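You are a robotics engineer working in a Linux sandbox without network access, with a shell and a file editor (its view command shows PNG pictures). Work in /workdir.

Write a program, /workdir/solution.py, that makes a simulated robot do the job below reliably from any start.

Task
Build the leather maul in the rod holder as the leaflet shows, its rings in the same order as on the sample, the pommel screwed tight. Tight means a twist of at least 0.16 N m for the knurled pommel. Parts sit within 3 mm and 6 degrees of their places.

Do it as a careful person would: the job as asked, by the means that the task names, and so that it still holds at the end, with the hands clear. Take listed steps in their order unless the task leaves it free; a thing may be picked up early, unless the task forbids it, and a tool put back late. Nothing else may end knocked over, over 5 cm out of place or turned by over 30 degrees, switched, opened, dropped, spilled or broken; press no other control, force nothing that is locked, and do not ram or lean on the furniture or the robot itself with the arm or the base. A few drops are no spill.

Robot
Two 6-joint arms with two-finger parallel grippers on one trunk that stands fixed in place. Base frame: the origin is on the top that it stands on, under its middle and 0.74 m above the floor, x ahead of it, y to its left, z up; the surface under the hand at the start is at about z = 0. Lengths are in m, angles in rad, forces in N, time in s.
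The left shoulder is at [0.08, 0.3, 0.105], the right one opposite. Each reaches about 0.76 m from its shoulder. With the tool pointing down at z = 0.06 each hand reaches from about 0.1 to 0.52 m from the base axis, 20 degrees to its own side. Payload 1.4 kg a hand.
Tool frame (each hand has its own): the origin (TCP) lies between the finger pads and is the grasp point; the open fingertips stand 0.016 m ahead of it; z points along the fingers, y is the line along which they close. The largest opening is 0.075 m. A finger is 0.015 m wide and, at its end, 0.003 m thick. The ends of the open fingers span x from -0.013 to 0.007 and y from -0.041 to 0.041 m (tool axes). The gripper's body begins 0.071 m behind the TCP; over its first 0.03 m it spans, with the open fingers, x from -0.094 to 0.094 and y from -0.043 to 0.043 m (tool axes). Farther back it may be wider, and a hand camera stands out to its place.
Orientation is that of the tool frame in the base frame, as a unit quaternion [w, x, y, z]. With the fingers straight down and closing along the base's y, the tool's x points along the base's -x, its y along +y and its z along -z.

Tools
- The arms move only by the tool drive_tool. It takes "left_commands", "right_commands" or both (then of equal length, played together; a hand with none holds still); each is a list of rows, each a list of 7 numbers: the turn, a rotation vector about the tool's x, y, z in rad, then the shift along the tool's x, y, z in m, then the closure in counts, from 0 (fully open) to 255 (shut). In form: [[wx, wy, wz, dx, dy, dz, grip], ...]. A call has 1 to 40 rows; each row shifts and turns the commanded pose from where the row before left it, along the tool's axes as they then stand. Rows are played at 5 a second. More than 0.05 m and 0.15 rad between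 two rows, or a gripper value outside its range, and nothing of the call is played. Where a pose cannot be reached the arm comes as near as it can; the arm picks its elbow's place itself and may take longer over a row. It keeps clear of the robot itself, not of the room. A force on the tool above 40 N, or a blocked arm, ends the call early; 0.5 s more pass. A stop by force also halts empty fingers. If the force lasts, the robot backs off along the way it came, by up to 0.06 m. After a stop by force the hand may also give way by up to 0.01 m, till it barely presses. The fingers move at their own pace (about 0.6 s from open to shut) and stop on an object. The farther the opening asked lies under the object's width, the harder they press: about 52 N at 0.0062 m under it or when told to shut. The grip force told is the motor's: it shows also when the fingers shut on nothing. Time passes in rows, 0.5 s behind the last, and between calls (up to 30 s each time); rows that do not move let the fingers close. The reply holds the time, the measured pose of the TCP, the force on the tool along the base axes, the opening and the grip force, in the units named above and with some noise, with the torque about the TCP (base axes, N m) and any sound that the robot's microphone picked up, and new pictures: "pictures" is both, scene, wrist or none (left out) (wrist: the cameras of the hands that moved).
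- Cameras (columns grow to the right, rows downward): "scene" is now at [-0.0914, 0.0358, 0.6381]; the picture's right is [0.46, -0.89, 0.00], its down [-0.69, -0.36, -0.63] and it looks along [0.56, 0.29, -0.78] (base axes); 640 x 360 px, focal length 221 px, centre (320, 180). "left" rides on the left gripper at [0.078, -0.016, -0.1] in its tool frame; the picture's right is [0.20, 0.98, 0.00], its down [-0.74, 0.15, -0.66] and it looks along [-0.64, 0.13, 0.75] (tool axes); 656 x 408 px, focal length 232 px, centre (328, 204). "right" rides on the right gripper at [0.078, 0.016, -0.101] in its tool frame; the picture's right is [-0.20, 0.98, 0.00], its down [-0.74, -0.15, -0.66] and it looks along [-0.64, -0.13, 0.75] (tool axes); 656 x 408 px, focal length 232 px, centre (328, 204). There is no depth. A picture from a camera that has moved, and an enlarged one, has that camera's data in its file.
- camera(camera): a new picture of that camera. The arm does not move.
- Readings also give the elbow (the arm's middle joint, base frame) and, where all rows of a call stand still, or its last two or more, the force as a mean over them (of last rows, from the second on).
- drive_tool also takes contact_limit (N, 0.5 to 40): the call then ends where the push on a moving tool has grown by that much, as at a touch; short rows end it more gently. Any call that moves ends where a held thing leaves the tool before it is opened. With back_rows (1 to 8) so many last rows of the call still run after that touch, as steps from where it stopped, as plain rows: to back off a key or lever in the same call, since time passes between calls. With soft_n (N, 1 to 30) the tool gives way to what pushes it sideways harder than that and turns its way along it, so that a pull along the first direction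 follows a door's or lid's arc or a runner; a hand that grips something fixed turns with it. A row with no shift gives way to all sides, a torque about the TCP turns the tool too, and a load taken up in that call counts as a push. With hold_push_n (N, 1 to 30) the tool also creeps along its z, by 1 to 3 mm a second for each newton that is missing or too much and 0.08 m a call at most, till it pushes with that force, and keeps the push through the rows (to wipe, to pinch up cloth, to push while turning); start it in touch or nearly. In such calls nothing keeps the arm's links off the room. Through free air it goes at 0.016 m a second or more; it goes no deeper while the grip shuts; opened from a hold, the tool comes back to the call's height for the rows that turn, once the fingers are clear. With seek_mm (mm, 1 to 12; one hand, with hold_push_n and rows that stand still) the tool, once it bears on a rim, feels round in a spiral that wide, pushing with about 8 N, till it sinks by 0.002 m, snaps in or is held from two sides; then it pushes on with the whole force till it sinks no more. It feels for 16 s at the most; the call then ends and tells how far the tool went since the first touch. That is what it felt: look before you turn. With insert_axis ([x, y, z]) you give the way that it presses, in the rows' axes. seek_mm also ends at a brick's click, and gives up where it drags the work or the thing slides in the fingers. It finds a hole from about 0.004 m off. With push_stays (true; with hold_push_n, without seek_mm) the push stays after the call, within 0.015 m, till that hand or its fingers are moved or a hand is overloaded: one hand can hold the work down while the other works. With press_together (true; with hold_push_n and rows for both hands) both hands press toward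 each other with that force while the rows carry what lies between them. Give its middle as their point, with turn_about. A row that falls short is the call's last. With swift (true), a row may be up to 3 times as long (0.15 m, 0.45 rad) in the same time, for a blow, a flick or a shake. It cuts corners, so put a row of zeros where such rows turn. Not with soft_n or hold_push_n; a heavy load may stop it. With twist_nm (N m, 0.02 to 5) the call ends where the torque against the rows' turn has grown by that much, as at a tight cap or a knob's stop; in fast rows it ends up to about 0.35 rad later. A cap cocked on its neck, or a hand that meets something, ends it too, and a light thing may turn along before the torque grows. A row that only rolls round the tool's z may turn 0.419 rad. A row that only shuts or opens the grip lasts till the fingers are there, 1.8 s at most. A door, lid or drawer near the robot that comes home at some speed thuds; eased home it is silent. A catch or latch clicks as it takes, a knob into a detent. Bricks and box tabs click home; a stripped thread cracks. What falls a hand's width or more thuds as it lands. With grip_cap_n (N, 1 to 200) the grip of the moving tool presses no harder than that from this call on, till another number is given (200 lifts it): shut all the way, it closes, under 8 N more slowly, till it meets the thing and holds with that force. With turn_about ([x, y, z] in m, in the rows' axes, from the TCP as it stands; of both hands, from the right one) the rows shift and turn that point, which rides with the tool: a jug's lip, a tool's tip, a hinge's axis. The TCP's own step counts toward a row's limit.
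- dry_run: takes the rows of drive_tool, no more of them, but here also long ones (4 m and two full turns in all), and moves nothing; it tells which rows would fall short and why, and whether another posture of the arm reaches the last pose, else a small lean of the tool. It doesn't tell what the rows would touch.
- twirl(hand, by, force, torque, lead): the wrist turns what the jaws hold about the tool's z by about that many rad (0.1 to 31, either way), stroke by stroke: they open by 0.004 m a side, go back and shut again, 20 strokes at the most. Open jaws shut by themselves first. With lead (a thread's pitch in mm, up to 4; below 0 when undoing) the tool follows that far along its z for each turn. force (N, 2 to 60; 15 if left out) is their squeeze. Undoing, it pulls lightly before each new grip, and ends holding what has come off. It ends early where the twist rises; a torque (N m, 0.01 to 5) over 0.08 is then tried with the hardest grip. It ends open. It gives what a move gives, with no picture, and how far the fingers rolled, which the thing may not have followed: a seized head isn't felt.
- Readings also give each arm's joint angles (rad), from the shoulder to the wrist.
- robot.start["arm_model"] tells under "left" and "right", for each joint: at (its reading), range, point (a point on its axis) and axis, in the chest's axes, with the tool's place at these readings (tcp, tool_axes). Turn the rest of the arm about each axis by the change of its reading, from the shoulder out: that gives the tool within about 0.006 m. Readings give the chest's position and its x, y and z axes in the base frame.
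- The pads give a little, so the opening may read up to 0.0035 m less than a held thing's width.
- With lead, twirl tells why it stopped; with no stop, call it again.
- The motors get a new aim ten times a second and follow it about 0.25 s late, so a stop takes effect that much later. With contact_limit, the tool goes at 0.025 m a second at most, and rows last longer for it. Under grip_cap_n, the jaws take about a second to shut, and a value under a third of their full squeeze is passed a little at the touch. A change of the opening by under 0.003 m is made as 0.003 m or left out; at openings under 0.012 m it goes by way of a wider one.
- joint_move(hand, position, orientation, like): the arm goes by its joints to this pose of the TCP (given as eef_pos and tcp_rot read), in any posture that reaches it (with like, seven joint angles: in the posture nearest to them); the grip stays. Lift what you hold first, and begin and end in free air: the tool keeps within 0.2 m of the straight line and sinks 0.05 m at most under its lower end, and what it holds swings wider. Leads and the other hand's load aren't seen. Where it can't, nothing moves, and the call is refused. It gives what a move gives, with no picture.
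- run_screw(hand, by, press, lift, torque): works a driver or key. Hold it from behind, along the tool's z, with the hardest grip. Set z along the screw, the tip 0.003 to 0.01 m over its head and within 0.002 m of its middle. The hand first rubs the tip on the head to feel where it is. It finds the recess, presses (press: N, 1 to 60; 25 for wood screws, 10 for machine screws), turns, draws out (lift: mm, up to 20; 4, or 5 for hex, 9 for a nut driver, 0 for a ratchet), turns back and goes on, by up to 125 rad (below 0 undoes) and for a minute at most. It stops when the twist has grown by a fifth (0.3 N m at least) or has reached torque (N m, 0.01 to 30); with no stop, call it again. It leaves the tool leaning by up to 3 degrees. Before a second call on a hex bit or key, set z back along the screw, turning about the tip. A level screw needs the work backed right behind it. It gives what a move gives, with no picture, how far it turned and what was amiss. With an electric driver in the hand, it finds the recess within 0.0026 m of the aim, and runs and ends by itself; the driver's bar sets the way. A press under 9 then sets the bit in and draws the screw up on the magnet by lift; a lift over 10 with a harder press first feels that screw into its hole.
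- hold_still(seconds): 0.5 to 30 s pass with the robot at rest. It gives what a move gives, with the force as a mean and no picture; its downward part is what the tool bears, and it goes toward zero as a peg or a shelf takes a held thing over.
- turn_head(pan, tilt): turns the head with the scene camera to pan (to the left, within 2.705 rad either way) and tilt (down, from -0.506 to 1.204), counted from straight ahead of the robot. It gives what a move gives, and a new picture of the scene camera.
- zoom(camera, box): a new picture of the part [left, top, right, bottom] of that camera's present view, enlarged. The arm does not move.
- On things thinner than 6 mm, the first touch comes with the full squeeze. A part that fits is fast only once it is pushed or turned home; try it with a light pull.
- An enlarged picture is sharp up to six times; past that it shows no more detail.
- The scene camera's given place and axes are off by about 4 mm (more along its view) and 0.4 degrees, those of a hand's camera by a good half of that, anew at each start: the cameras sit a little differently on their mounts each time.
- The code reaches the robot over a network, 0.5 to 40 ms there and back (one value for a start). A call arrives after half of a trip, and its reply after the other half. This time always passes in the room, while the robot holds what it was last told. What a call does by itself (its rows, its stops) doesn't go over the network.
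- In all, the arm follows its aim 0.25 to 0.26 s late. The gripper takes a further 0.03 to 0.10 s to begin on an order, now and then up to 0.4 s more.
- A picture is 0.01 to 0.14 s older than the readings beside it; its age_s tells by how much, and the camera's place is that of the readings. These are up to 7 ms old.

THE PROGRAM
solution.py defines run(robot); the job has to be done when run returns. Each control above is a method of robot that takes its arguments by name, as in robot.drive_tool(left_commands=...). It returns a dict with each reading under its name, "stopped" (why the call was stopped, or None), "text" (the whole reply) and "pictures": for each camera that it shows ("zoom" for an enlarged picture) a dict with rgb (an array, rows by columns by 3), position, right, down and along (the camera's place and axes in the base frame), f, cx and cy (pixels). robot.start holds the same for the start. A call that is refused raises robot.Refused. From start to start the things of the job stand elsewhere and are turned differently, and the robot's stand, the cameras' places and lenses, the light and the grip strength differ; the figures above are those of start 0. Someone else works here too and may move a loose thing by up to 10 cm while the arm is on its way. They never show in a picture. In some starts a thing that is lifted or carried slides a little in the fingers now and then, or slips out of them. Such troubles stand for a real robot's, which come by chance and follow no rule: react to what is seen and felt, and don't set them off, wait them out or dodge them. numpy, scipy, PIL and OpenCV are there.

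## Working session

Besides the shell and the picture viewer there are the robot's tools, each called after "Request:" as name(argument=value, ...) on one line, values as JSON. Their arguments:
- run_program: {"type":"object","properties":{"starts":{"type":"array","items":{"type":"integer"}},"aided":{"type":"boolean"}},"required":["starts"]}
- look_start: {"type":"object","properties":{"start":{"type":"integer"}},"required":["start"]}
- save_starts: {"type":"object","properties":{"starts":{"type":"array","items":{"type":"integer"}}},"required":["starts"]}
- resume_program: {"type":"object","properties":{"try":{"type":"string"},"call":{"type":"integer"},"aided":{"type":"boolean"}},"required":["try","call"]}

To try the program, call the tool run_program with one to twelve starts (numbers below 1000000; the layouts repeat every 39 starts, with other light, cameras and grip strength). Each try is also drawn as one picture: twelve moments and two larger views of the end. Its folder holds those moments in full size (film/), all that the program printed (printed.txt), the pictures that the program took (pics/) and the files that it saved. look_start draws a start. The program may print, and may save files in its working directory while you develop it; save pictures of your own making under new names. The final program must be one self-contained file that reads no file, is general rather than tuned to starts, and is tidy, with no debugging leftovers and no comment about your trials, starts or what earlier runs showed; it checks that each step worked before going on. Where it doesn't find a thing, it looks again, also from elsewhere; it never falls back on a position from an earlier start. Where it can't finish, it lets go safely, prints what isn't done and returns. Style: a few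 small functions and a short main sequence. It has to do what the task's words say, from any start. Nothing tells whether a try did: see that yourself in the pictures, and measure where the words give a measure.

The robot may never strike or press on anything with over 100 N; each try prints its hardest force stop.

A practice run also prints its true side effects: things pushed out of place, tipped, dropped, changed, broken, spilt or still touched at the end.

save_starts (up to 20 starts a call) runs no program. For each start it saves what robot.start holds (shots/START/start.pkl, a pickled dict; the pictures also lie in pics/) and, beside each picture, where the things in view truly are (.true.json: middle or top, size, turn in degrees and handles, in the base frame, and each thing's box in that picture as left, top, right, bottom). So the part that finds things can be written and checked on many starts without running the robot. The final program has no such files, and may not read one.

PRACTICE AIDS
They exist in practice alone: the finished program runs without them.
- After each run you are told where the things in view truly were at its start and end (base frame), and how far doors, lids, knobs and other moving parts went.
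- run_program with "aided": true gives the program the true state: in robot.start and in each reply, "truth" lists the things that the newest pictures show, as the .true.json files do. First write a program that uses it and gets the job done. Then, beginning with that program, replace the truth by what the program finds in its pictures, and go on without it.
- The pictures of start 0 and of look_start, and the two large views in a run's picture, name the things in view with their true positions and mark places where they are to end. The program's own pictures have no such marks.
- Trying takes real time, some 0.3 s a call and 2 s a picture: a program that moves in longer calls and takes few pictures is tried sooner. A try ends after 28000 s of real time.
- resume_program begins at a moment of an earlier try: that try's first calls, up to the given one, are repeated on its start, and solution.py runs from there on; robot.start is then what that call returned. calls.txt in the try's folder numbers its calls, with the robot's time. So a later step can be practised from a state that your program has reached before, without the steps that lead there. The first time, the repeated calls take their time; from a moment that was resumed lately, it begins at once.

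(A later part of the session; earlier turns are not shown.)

View /tmp/m.png

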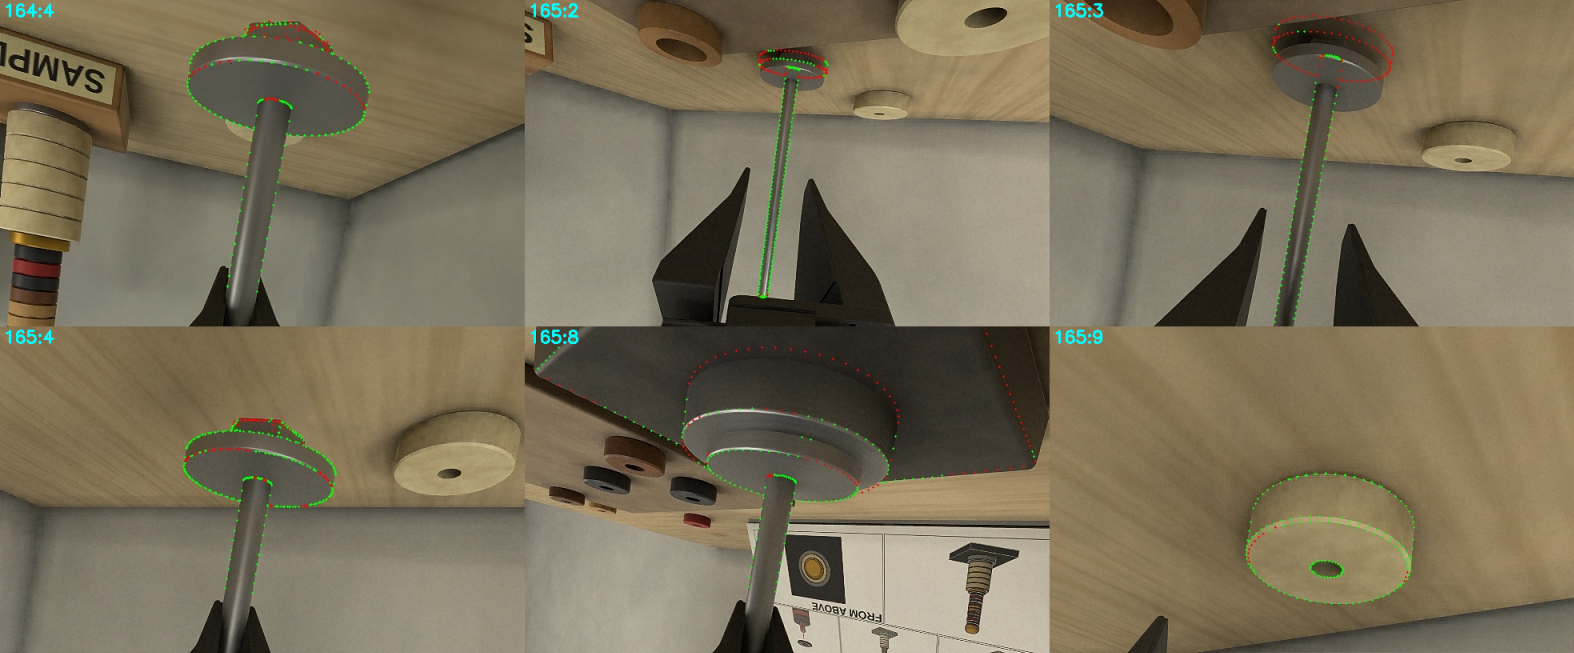

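```bash
cd /workdir; ls; wc -l src/*.py dev/*.py
```

```text
dev
pics
runs
shots
solution.py
src
start0
    90 src/10_geometry.py
   202 src/20_outline.py
    82 src/25_parts.py
   229 src/30_arm.py
   251 src/40_survey.py
   161 src/50_bench.py
   110 src/55_plan.py
   126 src/60_pick.py
   125 src/70_fit.py
    24 dev/b1.py
    27 dev/c2.py
    34 dev/cal.py
    16 dev/d1.py
     9 dev/d2.py
    20 dev/d3.py
    19 dev/d4.py
    22 dev/d5.py
    12 dev/d6.py
    20 dev/d7.py
    17 dev/d8.py
    18 dev/dbg.py
    19 dev/e1.py
    45 dev/e10.py
    24 dev/e2.py
    18 dev/e3.py
    21 dev/e4.py
    17 dev/e5.py
    37 dev/e6.py
    26 dev/e7.py
    36 dev/e8.py
    24 dev/e9.py
     9 dev/ed.py
     8 dev/emb.py
    25 dev/f1.py
    17 dev/f2.py
     9 dev/f3.py
    23 dev/f4.py
    16 dev/f5.py
    20 dev/f6.py
    18 dev/g1.py
    14 dev/g2.py
    10 dev/h1.py
    35 dev/kin.py
   184 dev/lib0.py
    40 dev/main1.py
    13 dev/main2.py
     5 dev/mkviews.py
    14 dev/mont.py
    16 dev/mos.py
    57 dev/p1.py
    28 dev/pnp0.py
    60 dev/pnp1.py
    12 dev/r1.py
    20 dev/s1.py
     3 dev/s2.py
    17 dev/s3.py
    23 dev/s4.py
    18 dev/t1.py
    19 dev/t2.py
    17 dev/t3.py
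    18 dev/t4.py
    17 dev/truth.py
    59 dev/u2.py
    18 dev/util.py
    11 dev/v.py
   108 dev/vis.py
  2862 total
```

```bash
cd /workdir; cat src/10_geometry.py src/20_outline.py src/25_parts.py
```

```text
"""Builds the leather maul: rod, discs, collar, rings in the sample's order, washer, pommel."""
import itertools
from dataclasses import dataclass, field

import cv2
import numpy as np
from scipy import ndimage
from scipy.linalg import block_diag
from scipy.spatial import distance
from scipy.spatial.transform import Rotation

UP = np.array([0., 0., 1.])
FLAT = np.array([1., 1., 0.])
DEG = np.pi / 180
MM = 1e-3


class Trouble(Exception):
    """A step did not work."""


class Stopped(Trouble):
    """A move was cut short."""


# ---------------------------------------------------------------- geometry

def norm(v):
    return np.linalg.norm(v, axis=-1)


def unit(v):
    return v / np.maximum(norm(v), 1e-12)[..., None]


def turn(vector):
    return Rotation.from_rotvec(vector).as_matrix()


def turn_vector(matrix):
    return Rotation.from_matrix(matrix).as_rotvec()


def angle(a, b):
    return np.arctan2(norm(np.cross(a, b)), a @ b)


def align(a, b):
    """The smallest turn that takes direction a to direction b."""
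    return turn(unit(np.cross(a, b)) * angle(a, b))


def circle(angles):
    return np.stack([np.cos(angles), np.sin(angles), np.zeros_like(angles)], -1)


def leeway(direction, along, across):
    """Freedom to shift by so much along a direction, and so much across it."""
    return across * np.eye(3) + (along - across) * np.outer(unit(direction), unit(direction))


def pointing(heading, lean):
    """Tool axes with level jaws and the fingers leaning from straight down toward a heading."""
    return turn(UP * heading) @ turn([0, np.pi - lean, 0])


@dataclass
class Pose:
    p: np.ndarray
    R: np.ndarray = field(default_factory=lambda: np.eye(3))

    def __matmul__(self, other):
        if isinstance(other, Pose):
            return Pose(self @ other.p, self.R @ other.R)
        return self.p + np.asarray(other) @ self.R.T

    def __add__(self, shift):
        return Pose(self.p + shift, self.R)

    @property
    def inverse(self):
        return Pose(-self.p @ self.R, self.R.T)

    @property
    def axis(self):
        return self.R[:, 2]

    def turned(self, R, about):
        return Pose(about + R @ (self.p - about), R @ self.R)


# ---------------------------------------------------------------- shapes and their outlines in a picture

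@dataclass
class Solid:
    """A convex body round the z axis: (radius, height) pairs in mm, from the bottom up."""
    profile: list
    sides: int = 0
    bore: float = 0.

    def __post_init__(self):
        self.r, self.z = np.array(self.profile, float).T * MM

    def hides(self, points, eye):
        """Which points lie behind it, all in its own frame."""
        ray = eye - points
        behind = np.zeros(len(points), bool)
        inner = np.cos(np.pi / self.sides) if self.sides else 1
        for r, low, high in zip((self.r[1:] + self.r[:-1]) / 2 * inner, self.z, self.z[1:]):
            enter, leave = np.clip(np.sort([(z - points[:, 2]) / ray[:, 2] for z in (low, high)], 0), 1e-3, 1)
            nearest = np.clip(-(points * ray * FLAT).sum(1) / norm(ray * FLAT) ** 2, enter, leave)
            behind |= (enter < leave) & (norm((points + nearest[:, None] * ray) * FLAT) < r - .1 * MM)
        return behind

    def distance(self, points):
        out, up = norm(points * FLAT) - self.r.max(), np.maximum(self.z[0] - points[..., 2], points[..., 2] - self.z[-1])
        return np.hypot(out.clip(0), up.clip(0)) + np.maximum(out, up).clip(None, 0)

    def corners(self):
        return (self.r[:, None, None] * self.rim(24)[0] + self.z[:, None, None] * UP).reshape(-1, 3)

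    def rim(self, count):
        """Points round a rim of radius one, and the outward directions there."""
        out = circle((np.arange(count) + .5) * 2 * np.pi / count)
        if not self.sides:
            return out, out
        face = circle((np.arange(count) * self.sides // count + .5) * 2 * np.pi / self.sides)
        return out * np.cos(np.pi / self.sides) / (out * face).sum(1)[:, None], face

    def edges(self, eye, count=60):
        """Points on the edges that can be seen from the eye, and the edges' directions."""
        normals = np.vstack([[0, -1], unit(np.c_[np.diff(self.z), -np.diff(self.r)]), [0, 1]])
        rim, out = self.rim(count)
        along, found = np.cross(UP, out), []
        for k, (r, z) in enumerate(zip(self.r, self.z)):
            points = r * rim + z * UP
            below, above = (((eye - points) * (n[0] * out + n[1] * UP)).sum(1) > 0 for n in normals[k:k + 2])
            seen = below | above if normals[k] @ normals[k + 1] < .91 else below ^ above
            found.append((points[seen], along[seen]))
        for z, facing in ((self.z[0], eye[2] < self.z[0]), (self.z[-1], eye[2] > self.z[-1])):
            if self.bore and facing:
                found.append(((self.bore * MM * rim + z * UP)[::2], along[::2]))
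        for k, n in enumerate(normals[1:-1]):
            for side in self.flanks(eye, k, n):
                ends = self.r[k:k + 2, None] * side + self.z[k:k + 2, None] * UP
                number = min(int(norm(ends[1] - ends[0]) / self.r.max() * count / 8), count)
                points = np.linspace(*ends, number + 2)[1:-1]
                found.append((points, np.tile(unit(ends[1] - ends[0]), (number, 1))))
        return [np.vstack(column) for column in zip(*found)]

    def flanks(self, eye, k, normal):
        """Directions from the axis to the upright edges of the k-th band."""
        if self.sides:
            corners = np.arange(self.sides) * 2 * np.pi / self.sides
            front = circle(corners + np.pi / self.sides) @ eye > self.r[k] * np.cos(np.pi / self.sides)
            return circle(corners[front | np.roll(front, 1)])
        cosine = (self.r[k] - normal[1] * (eye[2] - self.z[k]) / normal[0]) / norm(eye * FLAT)
        return circle(np.arctan2(eye[1], eye[0]) + np.arccos(cosine) * np.array([-1, 1])) if abs(cosine) < 1 else []


@dataclass
class Slab:
    """A box, in mm, known by the outline of its top."""
    length: float
    width: float
    height: float

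    def hides(self, points, eye):
        top = UP * self.height * MM
        crossing = points + (eye - points) * (top - points)[:, 2:] / (eye - points)[:, 2:]
        return (points[:, 2] < top[2] - MM) & (self.distance(crossing) < 1e-6)

    def distance(self, points):
        out = abs(points - UP * self.height / 2 * MM) - np.array([self.length, self.width, self.height]) / 2 * MM
        return norm(out.clip(0)) + out.max(-1).clip(None, 0)

    def corners(self):
        top = np.array([[1, 1, 2], [-1, 1, 2], [-1, -1, 2], [1, -1, 2]]) * [self.length, self.width, self.height] / 2 * MM
        return np.vstack([top, top * FLAT])

    def edges(self, eye, count=30):
        starts = self.corners()[:4]
        ends = np.roll(starts, 1, 0)
        return np.linspace(starts, ends, count + 2)[1:-1].reshape(-1, 3), np.tile(unit(ends - starts), (count, 1))


def annulus(radius, height, bore):
    return [Solid([(radius - 1, 0), (radius, 1), (radius, height - 1), (radius - 1, height)], bore=bore)]


class Picture:
    def __init__(self, data):
        self.rgb, self.f, self.centre = data["rgb"], data["f"], np.array([data["cx"], data["cy"]])
        self.pose = Pose(np.array(data["position"]), np.array([data["right"], data["down"], data["along"]]).T)
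        self.size = np.array(self.rgb.shape[1::-1])
        self.lab = cv2.cvtColor(self.rgb.astype("f4") / 255, cv2.COLOR_RGB2Lab)

    def project(self, points):
        local = self.pose.inverse @ points
        return self.centre + self.f * local[..., :2] / np.maximum(local[..., 2:], MM)

    def ray(self, pixel):
        return unit(self.pose.R @ np.r_[pixel - self.centre, self.f])

    def spot(self, pixel, height):
        ray = self.ray(pixel)
        return self.pose.p + ray * (height - self.pose.p[2]) / ray[2]

    def shows(self, pixels, border=3):
        return ((pixels > border) & (pixels < self.size - border)).all(-1)


def sample(image, pixels):
    flat = (pixels.reshape(-1, 2) - .5).astype("f4")
    rows = np.vstack([flat, np.zeros((-len(flat) % 512, 2), "f4")]).reshape(-1, 512, 2)
    values = cv2.remap(image, rows, None, cv2.INTER_LINEAR, borderMode=cv2.BORDER_REPLICATE)
    return values.reshape(rows.size // 2, -1)[:len(flat)].reshape(pixels.shape[:-1] + image.shape[2:])


def hidden(points, eye, shape, pose):
    return np.any([solid.hides(pose.inverse @ points, pose.inverse @ eye) for solid in shape], 0)


def outline(picture, shape, pose, covers, border=3):
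    """A shape's visible edge points in its own frame, and the edges' directions in the picture."""
    eye, found = pose.inverse @ picture.pose.p, []
    for solid in shape:
        points, along = solid.edges(eye)
        free = ~np.any([other.hides(points, eye) & (other is not solid) for other in shape], 0)
        found.append((points[free], along[free]))
    points, along = (np.vstack(column) for column in zip(*found))
    pixels = picture.project(pose @ points)
    keep = picture.shows(pixels, border)
    for cover in covers:
        keep &= ~hidden(pose @ points, picture.pose.p, *cover)
    return points[keep], unit(picture.project(pose @ (points + .1 * MM * along)) - pixels)[keep]


def nearest_edges(image, pixels, along, reach):
    """How far across each outline point the nearest clear edge lies, and how clear it is."""
    steps = np.arange(-reach - 1.5, reach + 1.6, .5)
    lines = pixels[:, None] + steps[:, None] * (along[:, ::-1] * [1, -1])[:, None]
    values = sum(sample(image, lines + k * along[:, None]) for k in (-2, 0, 2)) / 3
    slope = norm(values[:, 4:] - values[:, :-4])
    left, middle, right = slope[:, :-2], slope[:, 1:-1], slope[:, 2:]
    peaks = middle * ((middle >= left) & (middle > right))
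    best = np.arange(len(pixels)), (peaks * np.exp(-.5 * (steps[3:-3] / reach) ** 2)).argmax(1)
    shift = .25 * (left - right)[best] / np.minimum((left + right - 2 * middle)[best], -1e-6)
    return steps[3:-3][best[1]] + np.clip(shift, -.5, .5), peaks[best] ** 2 / (peaks[best] ** 2 + 9)


def fit(picture, shape, guess, shift, tilt=0., spin=0., covers=()):
    """The pose near the guess at which the shape's outline meets the picture's edges, and the share that does."""
    spread = block_diag(shift * np.eye(3) if np.ndim(shift) < 2 else shift, guess.R * [*np.broadcast_to(tilt, 2), spin])
    spread = spread[:, spread.any(0)].T
    count, random = len(spread), np.random.default_rng(0)

    def pose(x):
        return Pose(guess.p + (x @ spread)[:3], turn((x @ spread)[3:]) @ guess.R)

    def pixels(points, xs):
        moves = xs @ spread
        return picture.project(guess.p + moves[:, None, :3] + points @ guess.R.T @ turn(-moves[:, 3:]))

    x, scatter = np.zeros(count), np.eye(count)
    for tries in (1200, 800, 400, 300, 300, 300):
        points, along = outline(picture, shape, pose(x), covers)
        if len(points) < 12:
            return guess, 0.
        xs = np.vstack([x, random.multivariate_normal(x, scatter, tries)])
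        at, across = pixels(points, xs), along[:, ::-1] * [1, -1]
        blur = float(np.clip(np.median((at * across).sum(2).std(0)) / 8, 1, 5))
        image = cv2.GaussianBlur(picture.lab, (0, 0), blur)
        slope = norm(sample(image, at + blur * across) - sample(image, at - blur * across))
        best = xs[np.argsort(.004 * (xs ** 2).sum(1) - (slope / (slope + 5)).mean(1))[:20]]
        x, scatter = best[0], 1.2 * np.cov(best.T) + 1e-6 * np.eye(count)
    image = cv2.GaussianBlur(picture.lab, (0, 0), 1)
    for reach in (6, 4, 3, 2, 2):
        points, along = outline(picture, shape, pose(x), covers)
        if len(points) < 12:
            return guess, 0.
        at = pixels(points, x[None])[0]
        offset, clear = nearest_edges(image, at, along, reach)
        jacobian = ((pixels(points, x + np.eye(count) * 1e-3) - at) * along[:, ::-1] * [1, -1]).sum(2) / 1e-3
        step = np.zeros(count)
        for _ in range(6):
            miss = offset - step @ jacobian
            weighted = jacobian * clear / (1 + (3 * miss / reach) ** 2)
            step = np.linalg.solve(weighted @ jacobian.T + np.eye(count), weighted @ offset - x)
        x = x + step
    return pose(x), float((clear / (1 + (miss / 1.2) ** 4)).mean())


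# ---------------------------------------------------------------- the things of the job

def unlike(colours, tint):
    """How far colours lie from a tint, allowing for a white sheen on it."""
    off, sheen = colours - np.float32(tint), np.float32([-.1, -.2, 0]) - np.float32(tint)
    return norm(off - (off @ sheen / (sheen @ sheen)).clip(0, .35)[..., None] * sheen)


@dataclass(eq=False)
class Kind:
    """A kind of thing. Its origin is the middle of its underside."""
    name: str
    shape: list
    tints: list = ()
    weight: float = 0.
    count: int = 1

    def __post_init__(self):
        corners = np.vstack([solid.corners() for solid in self.shape])
        self.radius, self.height = norm(corners * FLAT).max(), corners[:, 2].max()
        self.waist = norm(self.shape[-1].corners() * FLAT).max()

    def off_colour(self, colours):
        return np.min([unlike(colours, tint) for tint in self.tints], 0)


@dataclass(eq=False)
class Thing:
    kind: Kind
    pose: Pose
    colour: object = None
    quality: float = 1.

    @property
    def middle(self):
        return self.pose @ (UP * self.kind.height / 2)

    @property
    def corners(self):
        return self.pose @ np.vstack([solid.corners() for solid in self.kind.shape])

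    def distance(self, points):
        local = self.pose.inverse @ points
        return np.min([solid.distance(local) for solid in self.kind.shape], 0)


STEEL = [(-.1, -.2, -.18)]
BRASS = [(.15, .75, -.17), (.15, .6, -.24), (.08, .5, -.03)]
LEATHERS = {"black": (-.11, -.25, -.34), "red": (.85, -.18, -.36), "brown": (.25, .08, -.26), "tan": (.11, .18, -.04)}
DOME = [(15, 0), (18, 3.2), (18, 17.5), (14.6, 23.5), (13.5, 24.5), (7, 27), (.5, 28.3)]
ROD = Kind("rod", [Solid([(13.8, 0), (13.8, 10)], sides=6), Solid([(26, 10), (26, 15)]), Solid([(5, 15), (5, 226.2), (4, 228)])],
           STEEL, 2.5)
DISC = Kind("rawhide disc", annulus(28, 16, 5.5), [(-.03, .01, .02)], .5, 5)
COLLAR = Kind("brass collar", annulus(21, 9, 5.5), BRASS, 1.)
RING = Kind("leather ring", annulus(16.5, 10.5, 5.5), list(LEATHERS.values()), .1, 10)
WASHER = Kind("steel washer", annulus(15, 3, 5.5), STEEL, .15)
POMMEL = Kind("pommel", [Solid(DOME)], BRASS, 1.5)
PARTS = [ROD, DISC, COLLAR, RING, WASHER, POMMEL]
STAND = Kind("wooden stand", annulus(23, 12, 15), [(.16, .18, -.12)])
HOLDER = Kind("rod holder", [Slab(120, 120, 18), Solid([(34, 18), (34, 32)])])
MAT = Kind("mat", [Slab(220, 260, 9)])
LEAFLET = Kind("leaflet", [Slab(304, 425, 0)])
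SAMPLE = Kind("sample", [Solid([(28, 35), (28, 115)]), Solid([(21, 115), (21, 124)]), Solid([(16.5, 124), (16.5, 229)]),
                         Solid([(r, z + 232) for r, z in DOME])])
PEDESTAL = Kind("pedestal", [Slab(100, 100, 30)], [(.22, .2, -.15)])
POST = Thing(Kind("camera post", [Solid([(55, 0), (55, 30)]), Solid([(30, 30), (30, 450)])]), Pose(np.array([-.07, 0, 0])))
PLATES = [Thing(Kind("base plate", [Slab(74, 214, 5)]), Pose(np.array([.06, y, 0]))) for y in (-.3, .3)]
SOCKET = [Solid([(14.3, 31.9), (14.3, 32)], sides=6)]
TIP = [Solid([(5, -50), (5, -18.4)]), Solid([(4.98, -18.4), (4.98, -1.85), (4, 0)])]


@dataclass
class Fingers:
    """Both fingers in the tool's frame, for what they hide."""
    width: float
    middle: float

    def hides(self, points, eye):
        x, y, z = (points + unit(eye - points) * np.arange(0, .05, .002)[:, None, None]).T
        back, out = .016 - z, abs(y - self.middle) - self.width / 2
        return ((back > 0) & (x < .008) & (x > -.008 - 1.15 * back) & (out > -.0007) & (out < .004 + .35 * back)).any(1)
```

```bash
cd /workdir; cat src/30_arm.py
```

```text
# ---------------------------------------------------------------- the arms

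JOINTS = [0, 1, 3, 4, 5, 6]
SQUARE = np.array([0, 0, 90, 90, 90, 0]) * DEG
PARKED = np.array([0, -38, 97, 6, 90, 80]) * DEG
FRICTION = np.array([1.1, 1.2, 1.3, 2., 1.4, 1.3]) * DEG
STIFFNESS = np.array([80., 80., 80., 10., 10., 10.])
WIDEST = 75 * MM
LINK_BALLS = [[(60, 20, 40), (60, 55, 40), (78, 100, 48)],
              [(80, 160, 36), (80, 200, 32), (80, 240, 32), (80, 280, 34), (80, 320, 40), (80, 369, 56)],
              [(100, 415, 55), (150, 429, 44), (195, 429, 34), (235, 429, 32), (275, 429, 34)],
              [(325, 429, 42), (365, 405, 40), (360, 355, 40)],
              [(325, 355, 35)]]


class Arm:
    """Kinematics of one arm, its readings, and the pose that it was last told."""

    def __init__(self, robot, hand):
        self.robot, self.hand = robot, hand
        model, chest = robot.start["arm_model"][hand], robot.start["chest position"]
        self.zero, self.range, self.axes = (np.array(model[key])[JOINTS] for key in ("at", "range", "axis"))
        self.pivots = np.array(model["point"])[JOINTS] + chest
        self.tool = Pose(np.add(model["tcp"], chest), Rotation.from_matrix(np.transpose(model["tool_axes"])).as_matrix())
        self.pivots, self.axes, self.tool, self.zero = *self.joints(SQUARE), self.forward(SQUARE), SQUARE
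        self.read(robot.start)
        self.told, self.opening, self.held = self.pose, WIDEST, None
        self.view = Picture(robot.start["pictures"][hand])
        self.mount = self.pose.inverse @ self.view.pose
        self.bear(self.q)

    def links(self, q):
        """Turn and shift of each link from the square posture, for one posture or many."""
        R, t, turns, shifts = np.eye(3), np.zeros(3), [], []
        for pivot, axis, change in zip(self.pivots, unit(self.axes), (q - self.zero).T):
            step = turn(change[..., None] * axis)
            R, t = R @ step, t + (R @ (pivot - step @ pivot)[..., None])[..., 0]
            turns.append(R)
            shifts.append(t)
        return np.array(turns), np.array(shifts)

    def joints(self, q):
        R, t = self.links(q)
        return np.einsum("kij,kj->ki", R, self.pivots) + t, np.einsum("kij,kj->ki", R, self.axes)

    def forward(self, q):
        R, t = self.links(q)
        return Pose(t[-1], R[-1]) @ self.tool

    def hand_balls(self, opening, held=None):
        """Balls (x, y, z, radius) in the tool's frame round the fingers, the gripper, the camera and what is held."""
        balls = [(x, side * (opening / 2 / MM + r - 1), 16 - back, r) for side in (-1, 1)
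                 for back, r in ((3, 3), (12, 4), (26, 7), (45, 11), (65, 14)) for x in np.linspace(8 - r, 1.5 * r - 8 - 1.15 * back, 3)]
        balls += [(x, y, -83, 20) for x in (-8, -45, -78) for y in (-25, 25)]
        balls += [(-44, 0, -120, 33), (-44, 0, -160, 33), (40, 0, -122, 15), (85, -16 * np.sign(self.pivots[0, 1]), -112, 22)]
        balls = np.array(balls) * MM
        balls[:, 3] += .06 * norm(balls[:, :3])
        for solid in held.kind.shape if held else ():
            low, high, r = solid.z[0], solid.z[-1], solid.r.max()
            small = min(r, (high - low) / 2)
            points = circle(np.arange(10) * .63) * (r - small) + np.linspace(low + small, high - small, 10)[:, None] * UP
            balls = np.vstack([balls, np.c_[held.pose @ points, np.full(10, small)]])
        return balls

    def body(self, qs, opening, held=None):
        """Middles of balls round the whole arm for some postures, their radii, and the links that they ride on."""
        arm = [(k, x * MM, self.pivots[0, 1], z * MM, (r + 2 * k) * MM) for k, link in enumerate(LINK_BALLS) for x, z, r in link]
        hand = self.hand_balls(opening, held)
        balls = np.vstack([arm, np.c_[np.full(len(hand), 5), self.tool @ hand[:, :3], hand[:, 3]]])
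        links = balls[:, 0].astype(int)
        R, t = self.links(np.atleast_2d(qs))
        return np.einsum("knij,kj->nki", R[links], balls[:, 1:4]) + t[links].swapaxes(0, 1), balls[:, 4], links

    def jacobian(self, q, point):
        pivots, axes = self.joints(q)
        return np.c_[np.cross(axes, point - pivots), axes].T

    def solve(self, pose, spare=2 * DEG):
        """The posture for a pose of the tool, or None."""
        base, shoulder, elbow, bend = self.pivots[:4]
        centre = np.r_[self.pivots[5, :2], self.pivots[4, 2]]
        motion = pose @ self.tool.inverse
        wrist = motion @ centre - base
        heading = np.arctan2(wrist[1], wrist[0])
        pitch, side, roll = Rotation.from_matrix(turn(-UP * heading) @ motion.R).as_euler("YXZ")
        reach = base + wrist @ turn(UP * heading) - turn([0, pitch, 0]) @ (centre - bend) - shoulder
        upper, fore, reach = (v[0] + 1j * v[2] for v in (elbow - shoulder, bend - elbow, reach))
        cosine = (abs(reach) ** 2 - abs(upper) ** 2 - abs(fore) ** 2) / (2 * abs(upper * fore))
        if abs(cosine) > .98 or norm(wrist * FLAT) < .05:
            return None
        fold = np.angle(fore / upper) + np.arccos(cosine)
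        swing = np.angle((upper + fore * np.exp(-1j * fold)) / reach)
        signs = np.sign(self.axes[range(6), [2, 1, 1, 1, 0, 2]])
        q = SQUARE + signs * [heading, swing, fold, pitch - swing - fold, side, roll]
        return q if (q > self.range[:, 0] + spare).all() and (q < self.range[:, 1] - spare).all() else None

    def bearing(self, point):
        return np.arctan2(*(point - self.pivots[0])[1::-1])

    def read(self, reply):
        w, x, y, z = reply[self.hand + "_tcp_rot"]
        self.pose = Pose(np.array(reply[self.hand + "_eef_pos"]), Rotation.from_quat([x, y, z, w]).as_matrix())
        self.q = np.array(reply[self.hand + "_joint angles"])[JOINTS]
        self.width, self.reply = reply[self.hand + "_gripper_width"], reply

    def bear(self, q):
        """Sets how far a command has to lead each joint, either way, before it moves with its load in this posture."""
        sag = self.jacobian(q, self.forward(q).p)[2] * (self.held.kind.weight if self.held else 0) / STIFFNESS
        self.lead = np.array([sag - FRICTION, sag + FRICTION])

    def drive(self, poses, step=.045, **options):
        """Moves straight from pose to pose."""
        rows = []
        for pose in poses:
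            shift, spin = pose.p - self.told.p, turn_vector(self.told.R.T @ pose.R)
            count = int(max(norm(shift) / step, norm(spin) / min(3.1 * step + .06, .14))) + 1
            for k in range(count):
                row = np.r_[spin, shift @ self.told.R @ turn(spin * k / count)] / count
                rows.append([*row.tolist(), round(255 * (1 - self.opening / WIDEST))])
            self.told = pose
        for first in range(0, len(rows), 40):
            self.read(self.robot.drive_tool(**{self.hand + "_commands": rows[first:first + 40]}, **options))
            reason = self.reply["stopped"] or "out of reach" in self.reply["text"] and "a pose is out of reach"
            if reason and "blocked" in reason and first + 40 >= len(rows) and norm(self.told.p - self.pose.p) < .035:
                self.jump(self.told)
            elif reason:
                self.jump(self.pose)
                raise Stopped(reason)

    def sweep(self, start, goal):
        """Postures, a row apart, on the way that is straight in the joints."""
        R, t = (v[-1] for v in self.links(np.linspace(start, goal, 9)))
        reach = norm(np.diff(R @ self.tool.p + t, axis=0)).max() / .04
        spin = norm(turn_vector(R[1:] @ R[:-1].transpose(0, 2, 1))).max() / .13
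        return list(np.linspace(start, goal, int(8 * max(reach, spin)) + 2)[1:])

    def jump(self, pose):
        """A short move after which the commanded pose is known again."""
        q = np.insert(self.q, 2, 0).tolist()
        orientation = np.roll(Rotation.from_matrix(pose.R).as_quat(), 1).tolist()
        self.read(self.robot.joint_move(hand=self.hand, position=pose.p.tolist(), orientation=orientation, like=q))
        self.told = pose

    def follow(self, qs, step=.045, **options):
        """Goes through postures closely: each joint's command leads by what its load and its friction take."""
        ways = (np.diff([self.q, *qs], axis=0) / (.1 * step)).clip(-1, 1)
        leads = self.lead.mean(0) + .7 * FRICTION * ways
        commands = np.array([*(qs + leads), qs[-1] + leads[-1], qs[-1] + self.lead.mean(0)])
        self.drive([self.forward(q) for q in commands.clip(*(self.range + [.01, -.01]).T)], **options)

    def glide(self, poses, step=.012, **options):
        """Follows straight lines from pose to pose."""
        path = [self.pose]
        for goal in poses:
            start = path[-1]
            shift, spin = goal.p - start.p, turn_vector(goal.R @ start.R.T)
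            shares = np.linspace(0, 1, int(max(norm(shift), .1 * norm(spin)) / step) + 2)[1:]
            path += [Pose(start.p + share * shift, turn(share * spin) @ start.R) for share in shares]
        qs = [self.solve(pose, 0) for pose in path]
        if any(q is None for q in qs):
            raise Trouble("a pose is out of reach")
        self.follow(np.array(qs[1:]) + self.q - qs[0], step, **options)

    def nudge(self, goal, point, slack, tries=5, step=.008):
        """Brings a point of the tool to its place at the goal, in pulses that break the joints' friction."""
        for _ in range(tries):
            miss = np.r_[goal @ point - self.pose @ point, turn_vector(goal.R @ self.pose.R.T)] / slack
            change = fewest_joints(self.jacobian(self.q, self.pose @ point) / np.c_[slack], miss)
            if abs(miss).max() < 1 or not change.any():
                return
            start, way, middle = self.q, np.sign(change), self.lead.mean(0)
            lead = np.choose(way.astype(int) + 1, [self.lead[0], middle, self.lead[1]])
            push = change + lead + way * np.minimum(.6 * abs(change), abs(lead - middle) / 2)
            ramp = np.linspace(lead, change + lead, int(norm(goal @ point - self.pose @ point) / step) + 2)[1:-1]
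            self.drive([self.forward(start + q) for q in (*ramp, push, change + middle)])
            went = self.q - start
            stuck = way * np.clip(abs(change), .004, .01)
            self.lead += [way < 0, way > 0] * np.where(abs(went) < .0008, stuck, np.clip((change - went) / 2, -.006, .006))

    def jaws(self, opening, **options):
        self.opening = min(opening, WIDEST)
        self.drive([self.told], **options)

    def holds(self):
        return abs(self.width - 2 * self.held.kind.waist + .001) < .005

    def fingers(self):
        """The fingers, as a cover."""
        return [Fingers(self.width, (self.held.pose @ (UP * self.held.kind.waist))[1] if self.held else 0)], self.pose

    def balls(self, q):
        points, radii, _ = self.body(q, self.opening)
        return Balls(points[0][radii > .012], radii[radii > .012])

    def look(self, point, zoom):
        """An enlarged picture of a point from the hand's camera."""
        self.view.pose = self.pose @ self.mount
        return enlarge(self.robot, self.hand, self.view, self.view.project(point), zoom)


@dataclass(eq=False)
class Balls:
    """An arm's bulk."""
    middles: np.ndarray
    radii: np.ndarray

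    def distance(self, points):
        return (distance.cdist(points.reshape(-1, 3), self.middles) - self.radii).min(1).reshape(points.shape[:-1])

    def hides(self, points, eye):
        return self.distance(np.linspace(points, eye + .06 * unit(points - eye), 40)).min(0) < -.005


def fewest_joints(jacobian, miss):
    """A change of few joints that mends most of the miss."""
    damping = (.03 if abs(miss[3:]).max() < 1 else .0005) * (jacobian ** 2).sum(0)
    used = np.array(list(itertools.product((0, 1), repeat=6)))
    parts = jacobian * used[:, None]
    changes = np.linalg.solve(parts.transpose(0, 2, 1) @ parts + np.diag(damping), (miss @ parts)[..., None])[..., 0]
    costs = norm(miss - changes @ jacobian.T) ** 2 + (used * 1e-4 + changes ** 2) @ damping
    return changes[1:][costs[1:].argmin()]


def enlarge(robot, camera, view, pixel, zoom):
    half = view.size / zoom / 2
    middle = np.clip(pixel, half, view.size - half)
    return Picture(robot.zoom(camera=camera, box=np.r_[middle - half, middle + half].tolist())["pictures"]["zoom"])
```

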